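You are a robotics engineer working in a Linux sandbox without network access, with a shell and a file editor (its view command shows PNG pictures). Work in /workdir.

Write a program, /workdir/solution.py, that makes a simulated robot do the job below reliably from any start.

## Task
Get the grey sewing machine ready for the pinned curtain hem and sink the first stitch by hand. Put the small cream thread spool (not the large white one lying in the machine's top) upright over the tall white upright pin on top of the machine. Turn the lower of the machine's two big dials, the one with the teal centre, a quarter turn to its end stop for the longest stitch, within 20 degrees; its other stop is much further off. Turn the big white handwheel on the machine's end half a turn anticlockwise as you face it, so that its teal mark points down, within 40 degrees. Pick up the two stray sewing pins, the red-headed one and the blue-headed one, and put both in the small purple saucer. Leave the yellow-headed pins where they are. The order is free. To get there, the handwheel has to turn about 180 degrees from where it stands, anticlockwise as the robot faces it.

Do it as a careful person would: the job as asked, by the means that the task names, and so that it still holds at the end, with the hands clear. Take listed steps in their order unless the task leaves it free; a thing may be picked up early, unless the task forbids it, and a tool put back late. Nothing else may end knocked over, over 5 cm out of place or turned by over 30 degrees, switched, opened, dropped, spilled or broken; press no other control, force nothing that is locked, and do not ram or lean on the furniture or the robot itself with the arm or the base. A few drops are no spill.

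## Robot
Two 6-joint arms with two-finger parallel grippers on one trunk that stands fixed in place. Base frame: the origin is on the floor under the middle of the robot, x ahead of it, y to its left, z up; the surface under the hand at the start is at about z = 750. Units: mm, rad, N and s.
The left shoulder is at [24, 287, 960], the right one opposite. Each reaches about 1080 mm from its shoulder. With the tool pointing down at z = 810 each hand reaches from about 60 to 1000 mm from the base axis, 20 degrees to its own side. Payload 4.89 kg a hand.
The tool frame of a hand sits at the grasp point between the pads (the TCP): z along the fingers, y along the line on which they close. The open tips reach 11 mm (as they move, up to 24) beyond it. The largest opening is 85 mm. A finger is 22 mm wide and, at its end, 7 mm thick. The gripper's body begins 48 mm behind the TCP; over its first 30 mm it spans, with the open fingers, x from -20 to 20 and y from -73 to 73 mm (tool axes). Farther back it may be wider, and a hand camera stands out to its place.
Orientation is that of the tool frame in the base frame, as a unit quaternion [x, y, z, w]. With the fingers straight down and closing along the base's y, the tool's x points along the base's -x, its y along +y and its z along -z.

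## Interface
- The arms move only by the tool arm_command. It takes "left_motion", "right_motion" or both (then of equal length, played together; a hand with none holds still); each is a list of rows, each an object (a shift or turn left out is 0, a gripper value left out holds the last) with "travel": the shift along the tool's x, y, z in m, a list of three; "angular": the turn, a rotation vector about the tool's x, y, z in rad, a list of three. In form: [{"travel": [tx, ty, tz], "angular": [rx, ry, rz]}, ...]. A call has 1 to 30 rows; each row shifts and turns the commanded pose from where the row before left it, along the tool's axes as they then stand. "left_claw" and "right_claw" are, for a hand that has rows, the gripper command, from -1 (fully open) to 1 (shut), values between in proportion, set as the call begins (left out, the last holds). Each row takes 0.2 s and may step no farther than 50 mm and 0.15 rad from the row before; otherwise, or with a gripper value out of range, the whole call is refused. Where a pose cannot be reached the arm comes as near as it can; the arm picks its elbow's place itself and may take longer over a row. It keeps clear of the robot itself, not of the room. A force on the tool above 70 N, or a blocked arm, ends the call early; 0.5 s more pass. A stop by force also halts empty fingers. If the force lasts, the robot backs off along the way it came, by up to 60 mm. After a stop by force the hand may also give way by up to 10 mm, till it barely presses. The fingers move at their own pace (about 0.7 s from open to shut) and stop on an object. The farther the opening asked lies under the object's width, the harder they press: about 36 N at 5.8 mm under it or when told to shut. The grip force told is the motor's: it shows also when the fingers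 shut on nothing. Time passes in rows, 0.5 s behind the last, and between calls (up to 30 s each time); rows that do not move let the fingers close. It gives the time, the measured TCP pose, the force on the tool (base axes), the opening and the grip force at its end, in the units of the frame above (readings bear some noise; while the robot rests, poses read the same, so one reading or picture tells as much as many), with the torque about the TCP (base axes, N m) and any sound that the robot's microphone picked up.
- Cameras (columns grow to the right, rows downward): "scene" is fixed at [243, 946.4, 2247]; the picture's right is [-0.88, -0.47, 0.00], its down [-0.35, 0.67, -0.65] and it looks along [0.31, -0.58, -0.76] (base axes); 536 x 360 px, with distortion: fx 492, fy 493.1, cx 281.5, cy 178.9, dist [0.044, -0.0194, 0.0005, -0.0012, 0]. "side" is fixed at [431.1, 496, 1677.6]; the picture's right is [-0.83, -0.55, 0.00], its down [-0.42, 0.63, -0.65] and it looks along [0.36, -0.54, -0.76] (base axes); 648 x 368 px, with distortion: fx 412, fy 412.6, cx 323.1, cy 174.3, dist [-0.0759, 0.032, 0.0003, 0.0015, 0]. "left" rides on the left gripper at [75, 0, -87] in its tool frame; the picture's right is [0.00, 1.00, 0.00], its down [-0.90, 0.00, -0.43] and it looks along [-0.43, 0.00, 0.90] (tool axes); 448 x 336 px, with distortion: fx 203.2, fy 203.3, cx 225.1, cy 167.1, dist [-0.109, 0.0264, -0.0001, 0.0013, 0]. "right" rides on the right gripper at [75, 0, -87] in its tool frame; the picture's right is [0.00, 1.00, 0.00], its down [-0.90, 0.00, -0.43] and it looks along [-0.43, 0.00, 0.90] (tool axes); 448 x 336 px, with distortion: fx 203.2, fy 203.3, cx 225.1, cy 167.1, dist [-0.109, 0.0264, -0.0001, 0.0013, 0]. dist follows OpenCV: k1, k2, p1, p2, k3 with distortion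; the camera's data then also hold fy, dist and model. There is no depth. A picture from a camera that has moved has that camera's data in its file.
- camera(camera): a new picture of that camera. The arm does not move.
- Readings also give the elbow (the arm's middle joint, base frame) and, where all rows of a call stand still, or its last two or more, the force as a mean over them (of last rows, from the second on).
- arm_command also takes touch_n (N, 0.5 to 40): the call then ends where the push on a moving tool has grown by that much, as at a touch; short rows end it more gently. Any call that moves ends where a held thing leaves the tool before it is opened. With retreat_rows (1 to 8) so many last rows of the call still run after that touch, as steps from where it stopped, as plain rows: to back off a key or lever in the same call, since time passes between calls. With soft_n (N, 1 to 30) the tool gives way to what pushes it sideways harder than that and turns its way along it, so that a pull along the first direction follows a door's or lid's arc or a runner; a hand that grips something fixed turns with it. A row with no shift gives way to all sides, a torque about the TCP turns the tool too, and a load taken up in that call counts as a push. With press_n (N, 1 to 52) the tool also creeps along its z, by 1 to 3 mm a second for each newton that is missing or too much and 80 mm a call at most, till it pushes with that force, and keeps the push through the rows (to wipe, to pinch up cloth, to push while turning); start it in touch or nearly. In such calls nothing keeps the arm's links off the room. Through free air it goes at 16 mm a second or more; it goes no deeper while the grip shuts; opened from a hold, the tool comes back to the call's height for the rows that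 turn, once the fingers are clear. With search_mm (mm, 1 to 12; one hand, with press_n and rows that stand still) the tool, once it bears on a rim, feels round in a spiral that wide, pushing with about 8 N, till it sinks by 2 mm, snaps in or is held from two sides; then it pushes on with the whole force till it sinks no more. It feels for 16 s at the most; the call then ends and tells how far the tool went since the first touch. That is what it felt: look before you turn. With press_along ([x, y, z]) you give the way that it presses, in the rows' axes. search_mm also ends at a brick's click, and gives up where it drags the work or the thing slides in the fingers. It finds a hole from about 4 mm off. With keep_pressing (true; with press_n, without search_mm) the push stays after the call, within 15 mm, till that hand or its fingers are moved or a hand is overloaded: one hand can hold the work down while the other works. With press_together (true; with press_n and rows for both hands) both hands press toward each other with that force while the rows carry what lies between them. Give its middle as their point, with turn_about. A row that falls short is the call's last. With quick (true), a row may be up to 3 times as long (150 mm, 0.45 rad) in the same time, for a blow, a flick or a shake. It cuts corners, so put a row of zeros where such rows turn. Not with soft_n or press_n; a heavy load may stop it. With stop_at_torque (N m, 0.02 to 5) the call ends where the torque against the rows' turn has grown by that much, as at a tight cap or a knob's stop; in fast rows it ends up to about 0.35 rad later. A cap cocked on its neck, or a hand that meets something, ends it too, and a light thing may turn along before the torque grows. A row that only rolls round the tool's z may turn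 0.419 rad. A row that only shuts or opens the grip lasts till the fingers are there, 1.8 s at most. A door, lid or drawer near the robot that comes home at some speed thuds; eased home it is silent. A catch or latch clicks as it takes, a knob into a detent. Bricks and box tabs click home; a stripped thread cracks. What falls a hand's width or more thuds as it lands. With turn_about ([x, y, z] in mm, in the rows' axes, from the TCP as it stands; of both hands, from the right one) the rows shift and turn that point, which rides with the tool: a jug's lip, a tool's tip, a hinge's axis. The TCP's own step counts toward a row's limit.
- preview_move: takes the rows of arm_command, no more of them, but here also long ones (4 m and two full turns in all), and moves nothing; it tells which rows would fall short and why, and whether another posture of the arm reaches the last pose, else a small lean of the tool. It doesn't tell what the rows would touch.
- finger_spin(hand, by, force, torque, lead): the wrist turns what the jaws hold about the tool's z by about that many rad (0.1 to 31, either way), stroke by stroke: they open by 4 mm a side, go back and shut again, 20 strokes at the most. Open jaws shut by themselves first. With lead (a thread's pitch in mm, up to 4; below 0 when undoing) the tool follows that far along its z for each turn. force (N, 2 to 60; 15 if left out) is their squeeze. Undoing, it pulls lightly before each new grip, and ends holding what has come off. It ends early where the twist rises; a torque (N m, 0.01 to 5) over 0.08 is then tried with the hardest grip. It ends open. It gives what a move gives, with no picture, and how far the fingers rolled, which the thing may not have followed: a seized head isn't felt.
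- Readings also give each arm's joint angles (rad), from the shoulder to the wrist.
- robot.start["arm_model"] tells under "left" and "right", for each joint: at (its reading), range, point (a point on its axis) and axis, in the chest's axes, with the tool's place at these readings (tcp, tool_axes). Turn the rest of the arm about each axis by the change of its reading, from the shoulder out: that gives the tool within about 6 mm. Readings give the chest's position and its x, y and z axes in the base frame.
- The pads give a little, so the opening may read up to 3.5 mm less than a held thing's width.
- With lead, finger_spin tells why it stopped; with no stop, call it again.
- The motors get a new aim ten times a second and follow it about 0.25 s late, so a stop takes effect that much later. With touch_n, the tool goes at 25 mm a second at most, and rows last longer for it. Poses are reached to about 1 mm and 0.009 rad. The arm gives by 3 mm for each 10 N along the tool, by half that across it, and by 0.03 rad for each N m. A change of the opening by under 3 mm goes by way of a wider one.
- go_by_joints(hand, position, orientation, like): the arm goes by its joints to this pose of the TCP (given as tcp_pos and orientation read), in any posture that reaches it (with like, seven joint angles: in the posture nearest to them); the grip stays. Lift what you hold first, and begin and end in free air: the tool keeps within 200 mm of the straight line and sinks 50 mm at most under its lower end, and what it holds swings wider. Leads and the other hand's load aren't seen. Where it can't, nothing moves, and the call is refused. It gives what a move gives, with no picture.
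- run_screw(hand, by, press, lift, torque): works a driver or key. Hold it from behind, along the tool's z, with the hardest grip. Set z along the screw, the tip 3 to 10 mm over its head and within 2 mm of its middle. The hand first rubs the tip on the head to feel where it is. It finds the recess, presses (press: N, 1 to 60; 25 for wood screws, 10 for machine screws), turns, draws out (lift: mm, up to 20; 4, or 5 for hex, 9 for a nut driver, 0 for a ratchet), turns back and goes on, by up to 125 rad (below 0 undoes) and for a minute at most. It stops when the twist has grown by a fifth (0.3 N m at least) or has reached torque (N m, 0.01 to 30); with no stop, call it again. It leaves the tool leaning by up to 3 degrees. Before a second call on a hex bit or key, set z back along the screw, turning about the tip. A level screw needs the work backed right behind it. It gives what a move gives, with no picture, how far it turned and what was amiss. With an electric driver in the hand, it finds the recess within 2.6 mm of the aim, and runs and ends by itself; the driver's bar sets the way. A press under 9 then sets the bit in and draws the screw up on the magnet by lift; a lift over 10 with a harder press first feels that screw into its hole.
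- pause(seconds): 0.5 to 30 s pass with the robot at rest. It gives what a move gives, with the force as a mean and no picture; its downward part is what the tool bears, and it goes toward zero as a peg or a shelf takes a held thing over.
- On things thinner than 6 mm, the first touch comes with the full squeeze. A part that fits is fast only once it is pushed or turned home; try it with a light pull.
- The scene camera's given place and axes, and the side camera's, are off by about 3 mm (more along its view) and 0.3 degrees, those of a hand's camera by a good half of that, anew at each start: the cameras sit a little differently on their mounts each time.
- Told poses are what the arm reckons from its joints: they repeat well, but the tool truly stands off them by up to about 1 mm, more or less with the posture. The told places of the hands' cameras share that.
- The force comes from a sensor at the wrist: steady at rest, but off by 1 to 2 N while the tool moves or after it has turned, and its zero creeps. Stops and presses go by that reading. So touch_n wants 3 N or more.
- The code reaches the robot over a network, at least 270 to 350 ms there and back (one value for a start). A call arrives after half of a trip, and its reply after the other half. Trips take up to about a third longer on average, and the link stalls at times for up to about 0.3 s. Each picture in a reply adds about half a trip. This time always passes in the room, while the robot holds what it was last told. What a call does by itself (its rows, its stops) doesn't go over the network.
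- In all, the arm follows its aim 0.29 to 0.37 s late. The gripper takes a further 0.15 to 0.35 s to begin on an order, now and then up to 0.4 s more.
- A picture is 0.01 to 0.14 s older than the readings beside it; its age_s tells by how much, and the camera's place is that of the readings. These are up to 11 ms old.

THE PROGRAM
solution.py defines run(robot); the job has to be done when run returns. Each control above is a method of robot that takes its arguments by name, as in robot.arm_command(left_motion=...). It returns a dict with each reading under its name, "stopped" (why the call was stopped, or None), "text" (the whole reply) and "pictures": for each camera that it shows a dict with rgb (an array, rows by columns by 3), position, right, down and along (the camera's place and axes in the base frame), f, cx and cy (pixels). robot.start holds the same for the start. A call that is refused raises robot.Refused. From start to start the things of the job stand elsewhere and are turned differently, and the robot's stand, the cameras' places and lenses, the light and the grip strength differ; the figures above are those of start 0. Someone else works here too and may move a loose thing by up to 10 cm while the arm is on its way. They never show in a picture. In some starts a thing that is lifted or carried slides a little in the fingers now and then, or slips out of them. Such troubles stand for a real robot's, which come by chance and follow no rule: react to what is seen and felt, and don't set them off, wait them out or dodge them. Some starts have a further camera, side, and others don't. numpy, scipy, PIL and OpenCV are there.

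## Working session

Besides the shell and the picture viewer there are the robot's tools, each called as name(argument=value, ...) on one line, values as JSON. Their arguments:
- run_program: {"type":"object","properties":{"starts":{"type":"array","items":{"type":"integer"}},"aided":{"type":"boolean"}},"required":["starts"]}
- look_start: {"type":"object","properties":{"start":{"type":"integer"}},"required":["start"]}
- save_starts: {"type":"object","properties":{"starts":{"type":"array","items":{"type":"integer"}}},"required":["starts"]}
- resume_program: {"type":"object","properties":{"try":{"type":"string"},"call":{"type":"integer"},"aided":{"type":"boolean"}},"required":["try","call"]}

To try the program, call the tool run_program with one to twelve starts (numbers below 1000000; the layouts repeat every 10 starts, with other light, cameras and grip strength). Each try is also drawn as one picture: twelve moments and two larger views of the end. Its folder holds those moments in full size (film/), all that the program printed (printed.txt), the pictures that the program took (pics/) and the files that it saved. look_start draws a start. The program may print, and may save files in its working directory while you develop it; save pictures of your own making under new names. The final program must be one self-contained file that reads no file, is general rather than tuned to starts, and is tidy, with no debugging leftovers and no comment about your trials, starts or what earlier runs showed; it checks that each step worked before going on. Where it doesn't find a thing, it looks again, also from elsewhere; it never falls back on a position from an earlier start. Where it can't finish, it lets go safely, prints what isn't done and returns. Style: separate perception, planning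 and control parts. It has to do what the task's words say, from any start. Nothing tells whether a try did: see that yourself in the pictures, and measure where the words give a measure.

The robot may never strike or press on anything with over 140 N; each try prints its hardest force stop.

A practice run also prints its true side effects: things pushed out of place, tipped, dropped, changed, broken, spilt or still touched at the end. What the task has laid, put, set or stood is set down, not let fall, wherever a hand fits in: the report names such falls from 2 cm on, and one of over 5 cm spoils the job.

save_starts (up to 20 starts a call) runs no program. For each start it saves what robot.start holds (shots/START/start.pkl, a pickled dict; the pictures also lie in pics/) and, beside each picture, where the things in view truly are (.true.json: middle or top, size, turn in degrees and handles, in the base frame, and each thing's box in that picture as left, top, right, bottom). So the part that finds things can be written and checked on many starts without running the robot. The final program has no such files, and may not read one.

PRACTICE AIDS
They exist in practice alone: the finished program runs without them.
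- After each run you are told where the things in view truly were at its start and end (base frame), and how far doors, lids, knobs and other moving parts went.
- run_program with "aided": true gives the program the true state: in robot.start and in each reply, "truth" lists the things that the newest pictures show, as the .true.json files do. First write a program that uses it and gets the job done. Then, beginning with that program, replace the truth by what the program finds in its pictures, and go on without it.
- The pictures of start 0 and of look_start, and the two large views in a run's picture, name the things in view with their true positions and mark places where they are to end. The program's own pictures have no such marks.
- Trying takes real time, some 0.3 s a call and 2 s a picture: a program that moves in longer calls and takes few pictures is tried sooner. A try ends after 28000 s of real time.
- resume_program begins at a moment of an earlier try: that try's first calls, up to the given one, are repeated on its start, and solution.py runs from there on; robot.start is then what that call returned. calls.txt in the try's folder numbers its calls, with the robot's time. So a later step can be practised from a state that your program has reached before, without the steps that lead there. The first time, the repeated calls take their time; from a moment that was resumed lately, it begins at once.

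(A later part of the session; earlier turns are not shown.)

run_program(starts=[20,21,22,23,24,25,26,27,28,29,30,31], aided=true)

```text
start 20: the program ran to its end; ended at 144 s after 58 calls; force stops 0; side effects: none; picture: runs/013_start20/film.png
truly, at the start (base frame, mm): thread spool middle [826.0, 1.0, 778.0], turned 138.0 degrees; upright spool pin top [822.0, -282.0, 1038.0], turned 170.0 degrees; stitch length dial middle [873.0, -191.0, 883.0], turned to 150.0 degrees (shut 0.0, open 240.0); handwheel middle [778.0, -239.0, 976.0], turned to 0.0 degrees (shut 0.0, open 360.0); small saucer middle [727.0, 45.0, 757.0], turned 98.0 degrees
truly, at the end (base frame, mm): thread spool middle [822.0, -282.0, 1066.0], turned 116.0 degrees; upright spool pin top [822.0, -282.0, 1038.0], turned 170.0 degrees; stitch length dial middle [873.0, -191.0, 883.0], turned to 150.0 degrees (shut 0.0, open 240.0); handwheel middle [778.0, -239.0, 976.0], turned to -0.0 degrees (shut 0.0, open 360.0); small saucer middle [727.0, 45.0, 757.0], turned 98.0 degrees; monitor middle [585.0, -430.0, 962.0], turned 90.0 degrees; monitor power button middle [415.0, -395.0, 888.0], slid to -0.0 (shut 0.0, open 2.0)
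truly, parts that move: stitch length dial turns from 0 (shut) to 240 (open) degrees: 150 at the start, 150 to 150 on the way, 150 at the end; handwheel turns from 0 (shut) to 360 (open) degrees: 0 at the start, 0 to 0 on the way, -0 at the end; monitor power button slides from 0 (shut) to 2 (open) mm: -0 at the start, -0 to -0 on the way, -0 at the end; winder spindle turns from 0 (shut) to 360 (open) degrees: -0 at the start, -0 to -0 on the way, 0 at the end; stitch dial turns from 0 (shut) to 180 (open) degrees: 0 at the start, 0 to 0 on the way, 0 at the end; stitch width wheel turns from 0 (shut) to 100 (open) degrees: 50 at the start, 50 to 50 on the way, 50 at the end; needle position wheel turns from 0 (shut) to 100 (open) degrees: 50 at the start, 50 to 50 on the way, 50 at the end; thread tension wheel turns from 0 (shut) to 100 (open) degrees: 50 at the start, 50 to 50 on the way, 50 at the end
Working on the spool on its pin: dropped on purpose
Done: the spool on its pin
Done: the stitch length dial at its stop
Done: the handwheel's mark pointing down
Done: both stray pins in the saucer

start 21: the program ran to its end; ended at 128 s after 57 calls; force stops 0; side effects: none; picture: runs/013_start21/film.png
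truly, at the start (base frame, mm): thread spool middle [681.0, 14.0, 778.0], turned 91.0 degrees; upright spool pin top [722.0, -382.0, 1038.0], turned 170.0 degrees; stitch length dial middle [773.0, -291.0, 883.0], turned to 150.0 degrees (shut 0.0, open 240.0); handwheel middle [678.0, -339.0, 976.0], turned to 0.0 degrees (shut 0.0, open 360.0); small saucer middle [598.0, 104.0, 757.0], turned 163.0 degrees; monitor middle [485.0, -530.0, 962.0], turned 90.0 degrees; winder spindle middle [729.0, -333.0, 1043.0], turned to -0.0 degrees (shut 0.0, open 360.0)
truly, at the end (base frame, mm): thread spool middle [722.0, -382.0, 1066.0], turned 159.0 degrees; upright spool pin top [722.0, -382.0, 1038.0], turned 170.0 degrees; stitch length dial middle [773.0, -291.0, 883.0], turned to 150.0 degrees (shut 0.0, open 240.0); handwheel middle [678.0, -339.0, 976.0], turned to -0.0 degrees (shut 0.0, open 360.0); loose pin middle [804.0, 153.0, 751.0], turned -140.0 degrees; small saucer middle [598.0, 105.0, 757.0], turned 162.0 degrees; loose pin middle [705.0, 104.0, 751.0], turned 24.0 degrees; monitor middle [485.0, -530.0, 962.0], turned 90.0 degrees
truly, parts that move: stitch length dial turns from 0 (shut) to 240 (open) degrees: 150 at the start, 150 to 150 on the way, 150 at the end; handwheel turns from 0 (shut) to 360 (open) degrees: 0 at the start, 0 to 0 on the way, -0 at the end; winder spindle turns from 0 (shut) to 360 (open) degrees: -0 at the start, -0 to -0 on the way, 0 at the end; stitch dial turns from 0 (shut) to 180 (open) degrees: 0 at the start, 0 to 0 on the way, 0 at the end; stitch width wheel turns from 0 (shut) to 100 (open) degrees: 50 at the start, 50 to 50 on the way, 50 at the end; power switch turns from -14 (shut) to 14 (open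) degrees: 14 at the start, 14 to 14 on the way, 14 at the end; needle position wheel turns from 0 (shut) to 100 (open) degrees: 50 at the start, 50 to 50 on the way, 50 at the end; thread tension wheel turns from 0 (shut) to 100 (open) degrees: 50 at the start, 50 to 50 on the way, 50 at the end
Working on the spool on its pin: dropped on purpose
Done: the spool on its pin
Done: the stitch length dial at its stop
Done: the handwheel's mark pointing down
Done: both stray pins in the saucer

start 22: the program ran to its end; ended at 163 s after 72 calls; force stops 0; side effects: none; picture: runs/013_start22/film.png
truly, at the start (base frame, mm): thread spool middle [851.0, 134.0, 778.0], turned -130.0 degrees; upright spool pin top [772.0, -332.0, 1038.0], turned 170.0 degrees; stitch length dial middle [823.0, -241.0, 883.0], turned to 150.0 degrees (shut 0.0, open 240.0); handwheel middle [728.0, -289.0, 976.0], turned to 0.0 degrees (shut 0.0, open 360.0); small saucer middle [942.0, 225.0, 757.0], turned 69.0 degrees; monitor middle [535.0, -480.0, 962.0], turned 90.0 degrees; winder spindle middle [778.0, -284.0, 1043.0], turned to -0.0 degrees (shut 0.0, open 360.0); monitor power button middle [365.0, -445.0, 888.0], slid to -0.0 (shut 0.0, open 2.0); stitch width wheel middle [821.0, -286.0, 1022.0], turned to 50.0 degrees (shut 0.0, open 100.0); stitch dial middle [815.0, -240.0, 978.0], turned to 0.0 degrees (shut 0.0, open 180.0); large thread spool middle [862.0, -352.0, 1037.0], turned -100.0 degrees
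truly, at the end (base frame, mm): thread spool middle [772.0, -332.0, 1066.0], turned 92.0 degrees; upright spool pin top [772.0, -332.0, 1038.0], turned 170.0 degrees; stitch length dial middle [823.0, -241.0, 883.0], turned to 150.0 degrees (shut 0.0, open 240.0); handwheel middle [728.0, -289.0, 976.0], turned to -0.0 degrees (shut 0.0, open 360.0); loose pin middle [832.0, 225.0, 751.0], turned 148.0 degrees; small saucer middle [942.0, 225.0, 757.0], turned 69.0 degrees; loose pin middle [714.0, 146.0, 751.0], turned -177.0 degrees; monitor middle [535.0, -480.0, 962.0], turned 90.0 degrees
truly, parts that move: stitch length dial turns from 0 (shut) to 240 (open) degrees: 150 at the start, 150 to 150 on the way, 150 at the end; handwheel turns from 0 (shut) to 360 (open) degrees: 0 at the start, 0 to 0 on the way, -0 at the end; winder spindle turns from 0 (shut) to 360 (open) degrees: -0 at the start, -0 to -0 on the way, 0 at the end; monitor power button slides from 0 (shut) to 2 (open) mm: -0 at the start, -0 to -0 on the way, -0 at the end; stitch width wheel turns from 0 (shut) to 100 (open) degrees: 50 at the start, 50 to 50 on the way, 50 at the end; stitch dial turns from 0 (shut) to 180 (open) degrees: 0 at the start, 0 to 0 on the way, 0 at the end; needle position wheel turns from 0 (shut) to 100 (open) degrees: 50 at the start, 50 to 50 on the way, 50 at the end; thread tension wheel turns from 0 (shut) to 100 (open) degrees: 50 at the start, 50 to 50 on the way, 50 at the end
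Working on the spool on its pin: dropped on purpose
Done: the spool on its pin
Done: the stitch length dial at its stop
Done: the handwheel's mark pointing down
Done: both stray pins in the saucer

start 23: the program ran to its end; ended at 291 s after 113 calls; force stops 0; side effects: none; picture: runs/013_start23/film.png
truly, at the start (base frame, mm): thread spool middle [850.0, -10.0, 778.0], turned -89.0 degrees; upright spool pin top [822.0, -282.0, 1038.0], turned 170.0 degrees; stitch length dial middle [873.0, -191.0, 883.0], turned to 150.0 degrees (shut 0.0, open 240.0); handwheel middle [778.0, -239.0, 976.0], turned to 0.0 degrees (shut 0.0, open 360.0); small saucer middle [771.0, 67.0, 757.0], turned -150.0 degrees; monitor middle [585.0, -430.0, 962.0], turned 90.0 degrees; monitor power button middle [415.0, -395.0, 888.0], slid to -0.0 (shut 0.0, open 2.0)
truly, at the end (base frame, mm): thread spool middle [822.0, -282.0, 1066.0], turned -44.0 degrees; upright spool pin top [822.0, -282.0, 1038.0], turned 170.0 degrees; stitch length dial middle [873.0, -191.0, 883.0], turned to 150.0 degrees (shut 0.0, open 240.0); handwheel middle [778.0, -239.0, 976.0], turned to 0.0 degrees (shut 0.0, open 360.0); small saucer middle [771.0, 67.0, 757.0], turned -150.0 degrees; monitor middle [585.0, -430.0, 962.0], turned 90.0 degrees; monitor power button middle [415.0, -395.0, 888.0], slid to -0.0 (shut 0.0, open 2.0)
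truly, parts that move: stitch length dial turns from 0 (shut) to 240 (open) degrees: 150 at the start, 150 to 150 on the way, 150 at the end; handwheel turns from 0 (shut) to 360 (open) degrees: 0 at the start, 0 to 0 on the way, 0 at the end; monitor power button slides from 0 (shut) to 2 (open) mm: -0 at the start, -0 to -0 on the way, -0 at the end; stitch dial turns from 0 (shut) to 180 (open) degrees: 0 at the start, 0 to 0 on the way, 0 at the end; stitch width wheel turns from 0 (shut) to 100 (open) degrees: 50 at the start, 50 to 50 on the way, 50 at the end; needle position wheel turns from 0 (shut) to 100 (open) degrees: 50 at the start, 50 to 50 on the way, 50 at the end; thread tension wheel turns from 0 (shut) to 100 (open) degrees: 50 at the start, 50 to 50 on the way, 50 at the end; reverse lever slides from 0 (shut) to 13 (open) mm: -0 at the start, -0 to -0 on the way, -0 at the end
Working on the spool on its pin: dropped on purpose
Working on the spool on its pin: the spool is nowhere to be seen
Working on the spool on its pin: the spool is out of reach
Done: the spool on its pin
Done: the stitch length dial at its stop
Done: the handwheel's mark pointing down
Done: both stray pins in the saucer

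start 24: the program ran to its end; ended at 137 s after 58 calls; force stops 0; side effects: none; picture: runs/013_start24/film.png
truly, at the start (base frame, mm): thread spool middle [900.0, 200.0, 778.0], turned 48.0 degrees; upright spool pin top [822.0, -282.0, 1038.0], turned 170.0 degrees; stitch length dial middle [873.0, -191.0, 883.0], turned to 150.0 degrees (shut 0.0, open 240.0); handwheel middle [778.0, -239.0, 976.0], turned to 0.0 degrees (shut 0.0, open 360.0); small saucer middle [742.0, 144.0, 757.0], turned -125.0 degrees
truly, at the end (base frame, mm): thread spool middle [822.0, -283.0, 1066.0], turned -31.0 degrees; upright spool pin top [822.0, -282.0, 1038.0], turned 170.0 degrees; stitch length dial middle [873.0, -191.0, 883.0], turned to 150.0 degrees (shut 0.0, open 240.0); handwheel middle [778.0, -239.0, 976.0], turned to -0.0 degrees (shut 0.0, open 360.0); small saucer middle [742.0, 144.0, 757.0], turned -125.0 degrees; loose pin middle [833.0, 227.0, 751.0], turned 83.0 degrees; monitor middle [585.0, -430.0, 962.0], turned 90.0 degrees
truly, parts that move: stitch length dial turns from 0 (shut) to 240 (open) degrees: 150 at the start, 150 to 150 on the way, 150 at the end; handwheel turns from 0 (shut) to 360 (open) degrees: 0 at the start, 0 to 0 on the way, -0 at the end; monitor power button slides from 0 (shut) to 2 (open) mm: -0 at the start, -0 to -0 on the way, -0 at the end; stitch dial turns from 0 (shut) to 180 (open) degrees: 0 at the start, 0 to 0 on the way, 0 at the end; stitch width wheel turns from 0 (shut) to 100 (open) degrees: 50 at the start, 50 to 50 on the way, 50 at the end; needle position wheel turns from 0 (shut) to 100 (open) degrees: 50 at the start, 50 to 50 on the way, 50 at the end; thread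 tension wheel turns from 0 (shut) to 100 (open) degrees: 50 at the start, 50 to 50 on the way, 50 at the end; reverse lever slides from 0 (shut) to 13 (open) mm: -0 at the start, -0 to -0 on the way, -0 at the end
Working on the spool on its pin: dropped on purpose
Done: the spool on its pin
Done: the stitch length dial at its stop
Done: the handwheel's mark pointing down
Done: both stray pins in the saucer

start 25: the program ran to its end; ended at 198 s after 76 calls; force stops 0; side effects: none; picture: runs/013_start25/film.png
truly, at the start (base frame, mm): thread spool middle [876.0, 120.0, 778.0], turned 111.0 degrees; upright spool pin top [822.0, -282.0, 1038.0], turned 170.0 degrees; stitch length dial middle [873.0, -191.0, 883.0], turned to 150.0 degrees (shut 0.0, open 240.0); handwheel middle [778.0, -239.0, 976.0], turned to 0.0 degrees (shut 0.0, open 360.0); small saucer middle [704.0, -24.0, 757.0], turned 172.0 degrees
truly, at the end (base frame, mm): thread spool middle [822.0, -282.0, 1066.0], turned -64.0 degrees; upright spool pin top [822.0, -282.0, 1038.0], turned 170.0 degrees; stitch length dial middle [873.0, -191.0, 883.0], turned to 150.0 degrees (shut 0.0, open 240.0); handwheel middle [778.0, -239.0, 976.0], turned to 0.0 degrees (shut 0.0, open 360.0); loose pin middle [805.0, 264.0, 751.0], turned -9.0 degrees; small saucer middle [704.0, -24.0, 757.0], turned 172.0 degrees; loose pin middle [764.0, 180.0, 751.0], turned -37.0 degrees; monitor middle [585.0, -430.0, 962.0], turned 90.0 degrees; monitor power button middle [415.0, -395.0, 888.0], slid to -0.0 (shut 0.0, open 2.0)
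truly, parts that move: stitch length dial turns from 0 (shut) to 240 (open) degrees: 150 at the start, 150 to 150 on the way, 150 at the end; handwheel turns from 0 (shut) to 360 (open) degrees: 0 at the start, 0 to 0 on the way, 0 at the end; monitor power button slides from 0 (shut) to 2 (open) mm: -0 at the start, -0 to -0 on the way, -0 at the end; stitch dial turns from 0 (shut) to 180 (open) degrees: 0 at the start, 0 to 0 on the way, 0 at the end; stitch width wheel turns from 0 (shut) to 100 (open) degrees: 50 at the start, 50 to 50 on the way, 50 at the end; needle position wheel turns from 0 (shut) to 100 (open) degrees: 50 at the start, 50 to 50 on the way, 50 at the end; thread tension wheel turns from 0 (shut) to 100 (open) degrees: 50 at the start, 50 to 50 on the way, 50 at the end; reverse lever slides from 0 (shut) to 13 (open) mm: -0 at the start, -0 to -0 on the way, -0 at the end
Working on the spool on its pin: dropped on purpose
Working on the spool on its pin: the spool is not seen where it was
Done: the spool on its pin
Done: the stitch length dial at its stop
Done: the handwheel's mark pointing down
Done: both stray pins in the saucer

start 26: the program ran to its end; ended at 147 s after 56 calls; force stops 0; side effects: none; picture: runs/013_start26/film.png
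truly, at the start (base frame, mm): thread spool middle [799.0, 120.0, 778.0], turned 153.0 degrees; upright spool pin top [822.0, -282.0, 1038.0], turned 170.0 degrees; stitch length dial middle [873.0, -191.0, 883.0], turned to 150.0 degrees (shut 0.0, open 240.0); handwheel middle [778.0, -239.0, 976.0], turned to 0.0 degrees (shut 0.0, open 360.0); small saucer middle [710.0, -33.0, 757.0], turned 14.0 degrees; monitor middle [585.0, -430.0, 962.0], turned 90.0 degrees; monitor power button middle [415.0, -395.0, 888.0], slid to -0.0 (shut 0.0, open 2.0); winder spindle middle [828.0, -234.0, 1043.0], turned to -0.0 degrees (shut 0.0, open 360.0)
truly, at the end (base frame, mm): thread spool middle [822.0, -283.0, 1066.0], turned 174.0 degrees; upright spool pin top [822.0, -282.0, 1038.0], turned 170.0 degrees; stitch length dial middle [873.0, -191.0, 883.0], turned to 150.0 degrees (shut 0.0, open 240.0); handwheel middle [778.0, -239.0, 976.0], turned to -0.0 degrees (shut 0.0, open 360.0); small saucer middle [710.0, -33.0, 757.0], turned 14.0 degrees; loose pin middle [757.0, 175.0, 751.0], turned -101.0 degrees; monitor middle [585.0, -430.0, 962.0], turned 90.0 degrees; monitor power button middle [415.0, -395.0, 888.0], slid to -0.0 (shut 0.0, open 2.0)
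truly, parts that move: stitch length dial turns from 0 (shut) to 240 (open) degrees: 150 at the start, 150 to 150 on the way, 150 at the end; handwheel turns from 0 (shut) to 360 (open) degrees: 0 at the start, 0 to 0 on the way, -0 at the end; monitor power button slides from 0 (shut) to 2 (open) mm: -0 at the start, -0 to -0 on the way, -0 at the end; winder spindle turns from 0 (shut) to 360 (open) degrees: -0 at the start, -0 to -0 on the way, 0 at the end; stitch dial turns from 0 (shut) to 180 (open) degrees: 0 at the start, 0 to 0 on the way, 0 at the end; stitch width wheel turns from 0 (shut) to 100 (open) degrees: 50 at the start, 50 to 50 on the way, 50 at the end; power switch turns from -14 (shut) to 14 (open) degrees: 14 at the start, 14 to 14 on the way, 14 at the end; needle position wheel turns from 0 (shut) to 100 (open) degrees: 50 at the start, 50 to 50 on the way, 50 at the end
Working on the spool on its pin: dropped on purpose
Done: the spool on its pin
Done: the stitch length dial at its stop
Done: the handwheel's mark pointing down
Done: both stray pins in the saucer

start 27: the program ran to its end; ended at 142 s after 55 calls; force stops 0; side effects: none; picture: runs/013_start27/film.png
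truly, at the start (base frame, mm): thread spool middle [859.0, 66.0, 778.0], turned -145.0 degrees; upright spool pin top [872.0, -282.0, 1038.0], turned 170.0 degrees; stitch length dial middle [923.0, -191.0, 883.0], turned to 150.0 degrees (shut 0.0, open 240.0); handwheel middle [828.0, -239.0, 976.0], turned to 0.0 degrees (shut 0.0, open 360.0); small saucer middle [948.0, 118.0, 757.0], turned 62.0 degrees
truly, at the end (base frame, mm): thread spool middle [872.0, -282.0, 1066.0], turned 41.0 degrees; upright spool pin top [872.0, -282.0, 1038.0], turned 170.0 degrees; stitch length dial middle [923.0, -191.0, 883.0], turned to 150.0 degrees (shut 0.0, open 240.0); handwheel middle [828.0, -239.0, 976.0], turned to 0.0 degrees (shut 0.0, open 360.0); small saucer middle [948.0, 118.0, 757.0], turned 62.0 degrees; loose pin middle [841.0, 182.0, 751.0], turned -98.0 degrees
truly, parts that move: stitch length dial turns from 0 (shut) to 240 (open) degrees: 150 at the start, 150 to 150 on the way, 150 at the end; handwheel turns from 0 (shut) to 360 (open) degrees: 0 at the start, 0 to 0 on the way, 0 at the end; winder spindle turns from 0 (shut) to 360 (open) degrees: -0 at the start, -0 to -0 on the way, -0 at the end; stitch dial turns from 0 (shut) to 180 (open) degrees: 0 at the start, 0 to 0 on the way, 0 at the end; stitch width wheel turns from 0 (shut) to 100 (open) degrees: 50 at the start, 50 to 50 on the way, 50 at the end; power switch turns from -14 (shut) to 14 (open) degrees: 14 at the start, 14 to 14 on the way, 14 at the end; needle position wheel turns from 0 (shut) to 100 (open) degrees: 50 at the start, 50 to 50 on the way, 50 at the end; speed slider slides from 0 (shut) to 44 (open) mm: 22 at the start, 22 to 22 on the way, 22 at the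 end
Working on the spool on its pin: dropped on purpose
Done: the spool on its pin
Done: the stitch length dial at its stop
Done: the handwheel's mark pointing down
Done: both stray pins in the saucer

start 28: the program ran to its end; ended at 289 s after 78 calls; force stops 0; side effects: spool cream tipped; spool cream was dropped, not set down; thread spool was let fall 28 cm into its place; picture: runs/013_start28/film.png
truly, at the start (base frame, mm): thread spool middle [831.0, -44.0, 778.0], turned -77.0 degrees; upright spool pin top [772.0, -332.0, 1038.0], turned 170.0 degrees; stitch length dial middle [823.0, -241.0, 883.0], turned to 150.0 degrees (shut 0.0, open 240.0); handwheel middle [728.0, -289.0, 976.0], turned to 0.0 degrees (shut 0.0, open 360.0); small saucer middle [745.0, 46.0, 757.0], turned -84.0 degrees; monitor middle [535.0, -480.0, 962.0], turned 90.0 degrees; winder spindle middle [778.0, -284.0, 1043.0], turned to -0.0 degrees (shut 0.0, open 360.0); monitor power button middle [365.0, -445.0, 888.0], slid to -0.0 (shut 0.0, open 2.0)
truly, at the end (base frame, mm): thread spool middle [1073.0, -114.0, 765.0], turned -88.0 degrees; upright spool pin top [772.0, -332.0, 1038.0], turned 170.0 degrees; stitch length dial middle [823.0, -241.0, 883.0], turned to 150.0 degrees (shut 0.0, open 240.0); handwheel middle [728.0, -289.0, 976.0], turned to 0.0 degrees (shut 0.0, open 360.0); small saucer middle [745.0, 46.0, 757.0], turned -84.0 degrees; monitor middle [535.0, -480.0, 962.0], turned 90.0 degrees
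truly, parts that move: stitch length dial turns from 0 (shut) to 240 (open) degrees: 150 at the start, 150 to 150 on the way, 150 at the end; handwheel turns from 0 (shut) to 360 (open) degrees: 0 at the start, 0 to 0 on the way, 0 at the end; winder spindle turns from 0 (shut) to 360 (open) degrees: -0 at the start, -0 to -0 on the way, -0 at the end; monitor power button slides from 0 (shut) to 2 (open) mm: -0 at the start, -0 to -0 on the way, -0 at the end; stitch dial turns from 0 (shut) to 180 (open) degrees: 0 at the start, 0 to 0 on the way, 0 at the end; stitch width wheel turns from 0 (shut) to 100 (open) degrees: 50 at the start, 50 to 50 on the way, 50 at the end; needle position wheel turns from 0 (shut) to 100 (open) degrees: 50 at the start, 50 to 50 on the way, 50 at the end; thread tension wheel turns from 0 (shut) to 100 (open) degrees: 50 at the start, 50 to 50 on the way, 50 at the end
Working on the spool on its pin: dropped on purpose
Working on the spool on its pin: the spool is out of reach
Working on the spool on its pin: the spool is out of reach
Working on the spool on its pin: the spool is out of reach
Working on the spool on its pin: the spool is out of reach
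Working on the spool on its pin: the spool is out of reach
Working on the spool on its pin: the spool is out of reach
Working on the spool on its pin: the spool is out of reach
Not done: the spool on its pin, since the spool is out of reach
Done: the stitch length dial at its stop
Done: the handwheel's mark pointing down
Done: both stray pins in the saucer

start 29: the program ran to its end; ended at 268 s after 118 calls; force stops 0; side effects: none; picture: runs/013_start29/film.png
truly, at the start (base frame, mm): thread spool middle [716.0, 179.0, 778.0], turned 138.0 degrees; upright spool pin top [822.0, -332.0, 1038.0], turned 170.0 degrees; stitch length dial middle [873.0, -241.0, 883.0], turned to 150.0 degrees (shut 0.0, open 240.0); handwheel middle [778.0, -289.0, 976.0], turned to 0.0 degrees (shut 0.0, open 360.0); small saucer middle [921.0, 132.0, 757.0], turned -158.0 degrees
truly, at the end (base frame, mm): thread spool middle [822.0, -333.0, 1066.0], turned 41.0 degrees; upright spool pin top [822.0, -332.0, 1038.0], turned 170.0 degrees; stitch length dial middle [873.0, -241.0, 883.0], turned to 150.0 degrees (shut 0.0, open 240.0); handwheel middle [778.0, -289.0, 976.0], turned to -0.0 degrees (shut 0.0, open 360.0); loose pin middle [836.0, 92.0, 751.0], turned 111.0 degrees; small saucer middle [921.0, 132.0, 757.0], turned -158.0 degrees; loose pin middle [775.0, 146.0, 751.0], turned 149.0 degrees
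truly, parts that move: stitch length dial turns from 0 (shut) to 240 (open) degrees: 150 at the start, 150 to 150 on the way, 150 at the end; handwheel turns from 0 (shut) to 360 (open) degrees: 0 at the start, 0 to 0 on the way, -0 at the end; stitch dial turns from 0 (shut) to 180 (open) degrees: 0 at the start, 0 to 0 on the way, 0 at the end; stitch width wheel turns from 0 (shut) to 100 (open) degrees: 50 at the start, 50 to 50 on the way, 50 at the end; power switch turns from -14 (shut) to 14 (open) degrees: 14 at the start, 14 to 14 on the way, 14 at the end; needle position wheel turns from 0 (shut) to 100 (open) degrees: 50 at the start, 50 to 50 on the way, 50 at the end; thread tension wheel turns from 0 (shut) to 100 (open) degrees: 50 at the start, 50 to 50 on the way, 50 at the end; winder spindle turns from 0 (shut) to 360 (open) degrees: -0 at the start, -0 to -0 on the way, 0 at the end
Working on the spool on its pin: dropped on purpose
Working on the spool on its pin: it slipped from the fingers
Working on the spool on its pin: it slipped from the fingers
Done: the spool on its pin
Done: the stitch length dial at its stop
Done: the handwheel's mark pointing down
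Done: both stray pins in the saucer

start 30: the program ran to its end; ended at 140 s after 58 calls; force stops 0; side effects: none; picture: runs/013_start30/film.png
truly, at the start (base frame, mm): thread spool middle [826.0, 1.0, 778.0], turned 138.0 degrees; upright spool pin top [822.0, -282.0, 1038.0], turned 170.0 degrees; stitch length dial middle [873.0, -191.0, 883.0], turned to 150.0 degrees (shut 0.0, open 240.0); handwheel middle [778.0, -239.0, 976.0], turned to 0.0 degrees (shut 0.0, open 360.0); small saucer middle [727.0, 45.0, 757.0], turned 98.0 degrees
truly, at the end (base frame, mm): thread spool middle [822.0, -282.0, 1066.0], turned 142.0 degrees; upright spool pin top [822.0, -282.0, 1038.0], turned 170.0 degrees; stitch length dial middle [873.0, -191.0, 883.0], turned to 150.0 degrees (shut 0.0, open 240.0); handwheel middle [778.0, -239.0, 976.0], turned to 0.0 degrees (shut 0.0, open 360.0); loose pin middle [801.0, 224.0, 751.0], turned 138.0 degrees; small saucer middle [727.0, 45.0, 757.0], turned 98.0 degrees; loose pin middle [762.0, 178.0, 751.0], turned -51.0 degrees; monitor middle [585.0, -430.0, 962.0], turned 90.0 degrees; monitor power button middle [415.0, -395.0, 888.0], slid to -0.0 (shut 0.0, open 2.0)
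truly, parts that move: stitch length dial turns from 0 (shut) to 240 (open) degrees: 150 at the start, 150 to 150 on the way, 150 at the end; handwheel turns from 0 (shut) to 360 (open) degrees: 0 at the start, 0 to 0 on the way, 0 at the end; monitor power button slides from 0 (shut) to 2 (open) mm: -0 at the start, -0 to -0 on the way, -0 at the end; winder spindle turns from 0 (shut) to 360 (open) degrees: -0 at the start, -0 to -0 on the way, -0 at the end; stitch dial turns from 0 (shut) to 180 (open) degrees: 0 at the start, 0 to 0 on the way, 0 at the end; stitch width wheel turns from 0 (shut) to 100 (open) degrees: 50 at the start, 50 to 50 on the way, 50 at the end; power switch turns from -14 (shut) to 14 (open) degrees: 14 at the start, 14 to 14 on the way, 14 at the end; needle position wheel turns from 0 (shut) to 100 (open) degrees: 50 at the start, 50 to 50 on the way, 50 at the end
Working on the spool on its pin: dropped on purpose
Done: the spool on its pin
Done: the stitch length dial at its stop
Done: the handwheel's mark pointing down
Done: both stray pins in the saucer

start 31: the program ran to its end; ended at 135 s after 54 calls; force stops 0; side effects: none; picture: runs/013_start31/film.png
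truly, at the start (base frame, mm): thread spool middle [681.0, 14.0, 778.0], turned 91.0 degrees; upright spool pin top [722.0, -382.0, 1038.0], turned 170.0 degrees; stitch length dial middle [773.0, -291.0, 883.0], turned to 150.0 degrees (shut 0.0, open 240.0); handwheel middle [678.0, -339.0, 976.0], turned to 0.0 degrees (shut 0.0, open 360.0); small saucer middle [598.0, 104.0, 757.0], turned 163.0 degrees; winder spindle middle [728.0, -334.0, 1043.0], turned to -0.0 degrees (shut 0.0, open 360.0); monitor middle [485.0, -530.0, 962.0], turned 90.0 degrees
truly, at the end (base frame, mm): thread spool middle [721.0, -382.0, 1066.0], turned -98.0 degrees; upright spool pin top [722.0, -382.0, 1038.0], turned 170.0 degrees; stitch length dial middle [773.0, -291.0, 883.0], turned to 150.0 degrees (shut 0.0, open 240.0); handwheel middle [678.0, -339.0, 976.0], turned to -0.0 degrees (shut 0.0, open 360.0); small saucer middle [598.0, 104.0, 757.0], turned 163.0 degrees; loose pin middle [705.0, 103.0, 751.0], turned 24.0 degrees; monitor middle [485.0, -530.0, 962.0], turned 90.0 degrees
truly, parts that move: stitch length dial turns from 0 (shut) to 240 (open) degrees: 150 at the start, 150 to 150 on the way, 150 at the end; handwheel turns from 0 (shut) to 360 (open) degrees: 0 at the start, 0 to 0 on the way, -0 at the end; winder spindle turns from 0 (shut) to 360 (open) degrees: -0 at the start, -0 to -0 on the way, 0 at the end; stitch dial turns from 0 (shut) to 180 (open) degrees: 0 at the start, 0 to 0 on the way, 0 at the end; stitch width wheel turns from 0 (shut) to 100 (open) degrees: 50 at the start, 50 to 50 on the way, 50 at the end; needle position wheel turns from 0 (shut) to 100 (open) degrees: 50 at the start, 50 to 50 on the way, 50 at the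 end; speed slider slides from 0 (shut) to 44 (open) mm: 22 at the start, 22 to 22 on the way, 22 at the end; thread tension wheel turns from 0 (shut) to 100 (open) degrees: 50 at the start, 50 to 50 on the way, 50 at the end
Working on the spool on its pin: dropped on purpose
Done: the spool on its pin
Done: the stitch length dial at its stop
Done: the handwheel's mark pointing down
Done: both stray pins in the saucer
```

```bash
cd /workdir; for n in 20 21 22 23 24 25 26 27 28 29 30 31; do echo "== $n: $(grep -h DROP runs/013_start$n/log.txt) $(grep -o "('spool', [^)]*)" runs/013_start$n/log.txt | sed "s/('spool', //; s/\.0//g; s/\], [-0-9]*,/]/" | uniq | grep -v ' 11[0-9][0-9]\]' | tr '\n' ' ' | cut -c1-420)"; done; grep -E "^#|spool |PRINT" runs/013_start23/log.txt | sed -n 12,75p | cut -c1-150 | sed "s/('aucer[^)]*)//" | paste - - | cut -c1-200
```

```text
== 20: DROP [ 857.6  -20.  1017. ] [826, 1, 778] 0) [836, 64, 778] 0) [864, 21, 765] 90) [697, 173, 778] 0) [822, -282, 1066] 0) 
== 21: DROP [708.1 -27.9 902.6] [681, 14, 778] 0) [545, -86, 765] 90) [614, -52, 778] 0) [722, -382, 1066] 0) 
== 22: DROP [ 855.3 -101.8 1007.6] [851, 134, 778] 0) [687, -98, 765] 90) [667, 0, 765] 90) [667, -3, 778] 0) [772, -332, 1066] 0) 
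== 23: DROP [ 853.9  -70.2 1044.1] [850, -10, 778] 0) [1003, -71, 765] 90) [701, 174, 778] 0) [822, -282, 1066] 0) 
== 24: DROP [ 875.5  -24.4 1135.7] [900, 200, 778] 0) [602, 21, 765] 90) [707, 8, 778] 0) [822, -283, 1066] 0) 
== 25: DROP [ 877.2   10.9 1026.5] [876, 120, 778] 0) [861, 283, 765] 90) [798, 72, 778] 0) [822, -282, 1066] 0) 
== 26: DROP [834.4  30.4 989.2] [799, 120, 778] 0) [835, 64, 765] 90) [803, 71, 778] 0) [822, -283, 1066] 0) 
== 27: DROP [885.8   4.7 963.6] [859, 66, 778] 0) [871, 176, 765] 90) [765, 48, 778] 0) [872, -282, 1066] 0) 
== 28: DROP [ 827.2 -125.5 1071.8] [831, -44, 778] 0) [1073, -114, 765] 91) 
== 29: DROP [819.7 -20.8 961.7] [716, 179, 778] 0) [788, -48, 765] 90) [710, 3, 778] 0) [734, -2, 765] 90) [714, -1, 778] 0) [562, -25, 765] 90) [716, -2, 778] 0) [822, -333, 1066] 0) 
== 30: DROP [849.6 -57.6 997.7] [826, 1, 778] 0) [805, 174, 765] 90) [691, 134, 778] 0) [822, -282, 1066] 0) 
== 31: DROP [ 749.3 -137.5 1077.5] [681, 14, 778] 0) [843, 3, 765] 90) [610, -51, 778] 0) [721, -382, 1066] 0) 
# fetch.seek.scan.see 21 [('spool', [1003.0, -71.0, 765.0], -81.0, 90), ]	     spool  [[999.85, -71.91, 764.5], [0.99, 0.15, 0.0]]
# fetch.seek.inspect.see 23 [('spool', [1003.0, -71.0, 765.0], -81.0, 90), ]	     spool  None
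     spool  None	# fetch.seek.scan.see 25 [('spool', [1003.0, -71.0, 765.0], -81.0, 90), ]
     spool  None	# fetch.seek.scan.see 27 [('spool', [1003.0, -71.0, 765.0], -81.0, 90), ]
     spool  None	# fetch.seek.scan.see 29 [('spool', [1003.0, -71.0, 765.0], -81.0, 90), ]
     spool  None	# fetch.seek.scan.see 31 [('spool', [1003.0, -71.0, 765.0], -81.0, 90), ]
     spool  None	# fetch.seek.scan.see 33 [('spool', [1003.0, -71.0, 765.0], -81.0, 90), ]
     spool  [[1001.59, -71.7, 764.5], [0.99, 0.14, 0.0]]	# fetch.seek.inspect.see 35 [('spool', [1003.0, -71.0, 765.0], -81.0, 90), ]
     spool  None	     spool  None
# fetch.seek.scan.see 37 [('spool', [1003.0, -71.0, 765.0], -81.0, 90), ]	     spool  [[1000.88, -72.46, 764.5], [1.0, 0.1, 0.0]]
# fetch.seek.inspect.see 39 [('spool', [1003.0, -71.0, 765.0], -81.0, 90), ]	     spool  None
     spool  None	# fetch.seek.scan.see 41 [('spool', [1003.0, -71.0, 765.0], -81.0, 90), ]
     spool  None	# fetch.seek.scan.see 43 [('spool', [1003.0, -71.0, 765.0], -81.0, 90), ]
     spool  None	# fetch.seek.scan.see 45 [('spool', [1003.0, -71.0, 765.0], -81.0, 90), ]
     spool  None	# fetch.seek.scan.see 47 [('spool', [1003.0, -71.0, 765.0], -81.0, 90), ]
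     spool  None	# fetch.seek.scan.see 49 [('spool', [1003.0, -71.0, 765.0], -81.0, 90), ]
     spool  None	# fetch.seek.scan.see 51 [('spool', [1003.0, -71.0, 765.0], -81.0, 90), ]
     spool  None	# fetch.seek.scan.see 53 [('spool', [1003.0, -71.0, 765.0], -81.0, 90), ]
     spool  None	# fetch.seek.scan.see 55 [('spool', [1003.0, -71.0, 765.0], -81.0, 90), ]
     spool  None	# fetch.seek.scan.see 57 [('spool', [1003.0, -71.0, 765.0], -81.0, 90), ]
     spool  None	PRINT Working on the spool on its pin: the spool is nowhere to be seen
# fetch.seek.scan.see 59 [('spool', [1003.0, -71.0, 765.0], -81.0, 90), ]	     spool  [[999.28, -72.34, 764.5], [0.99, 0.13, 0.0]]
# fetch.seek.inspect.see 61 [('spool', [1003.0, -71.0, 765.0], -81.0, 90), ]	     spool  None
     spool  None	# fetch.seek.scan.see 63 [('spool', [1003.0, -71.0, 765.0], -81.0, 90), ]
     spool  [[1000.28, -71.88, 764.5], [0.99, 0.11, 0.0]]	# fetch.seek.inspect.see 65 [('spool', [1003.0, -71.0, 765.0], -81.0, 90), ]
     spool  [[1005.03, -73.11, 764.5], [0.99, 0.14, 0.0]]	# fetch.tell_ends 67 [('spool', [1003.0, -71.0, 765.0], -81.0, 90), ]
PRINT Working on the spool on its pin: the spool is out of reach	# fetch.seek.inspect.see 69 [('spool', [1003.0, -71.0, 765.0], -81.0, 90), ]
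     spool  None	     spool  None
# fetch.seek.scan.see 71 [('spool', [1003.0, -71.0, 765.0], -81.0, 90), ]	     spool  [[1000.83, -71.9, 764.5], [0.99, 0.13, 0.0]]
# fetch.seek.inspect.see 73 [('spool', [1003.0, -71.0, 765.0], -81.0, 90), ]	     spool  None
     spool  None	# fetch.seek.scan.see 75 [('spool', [1003.0, -71.0, 765.0], -81.0, 90), ]
     spool  [[999.52, -71.57, 764.5], [0.99, 0.12, 0.0]]	# fetch.seek.inspect.see 77 [('spool', [1003.0, -71.0, 765.0], -81.0, 90), ]
```

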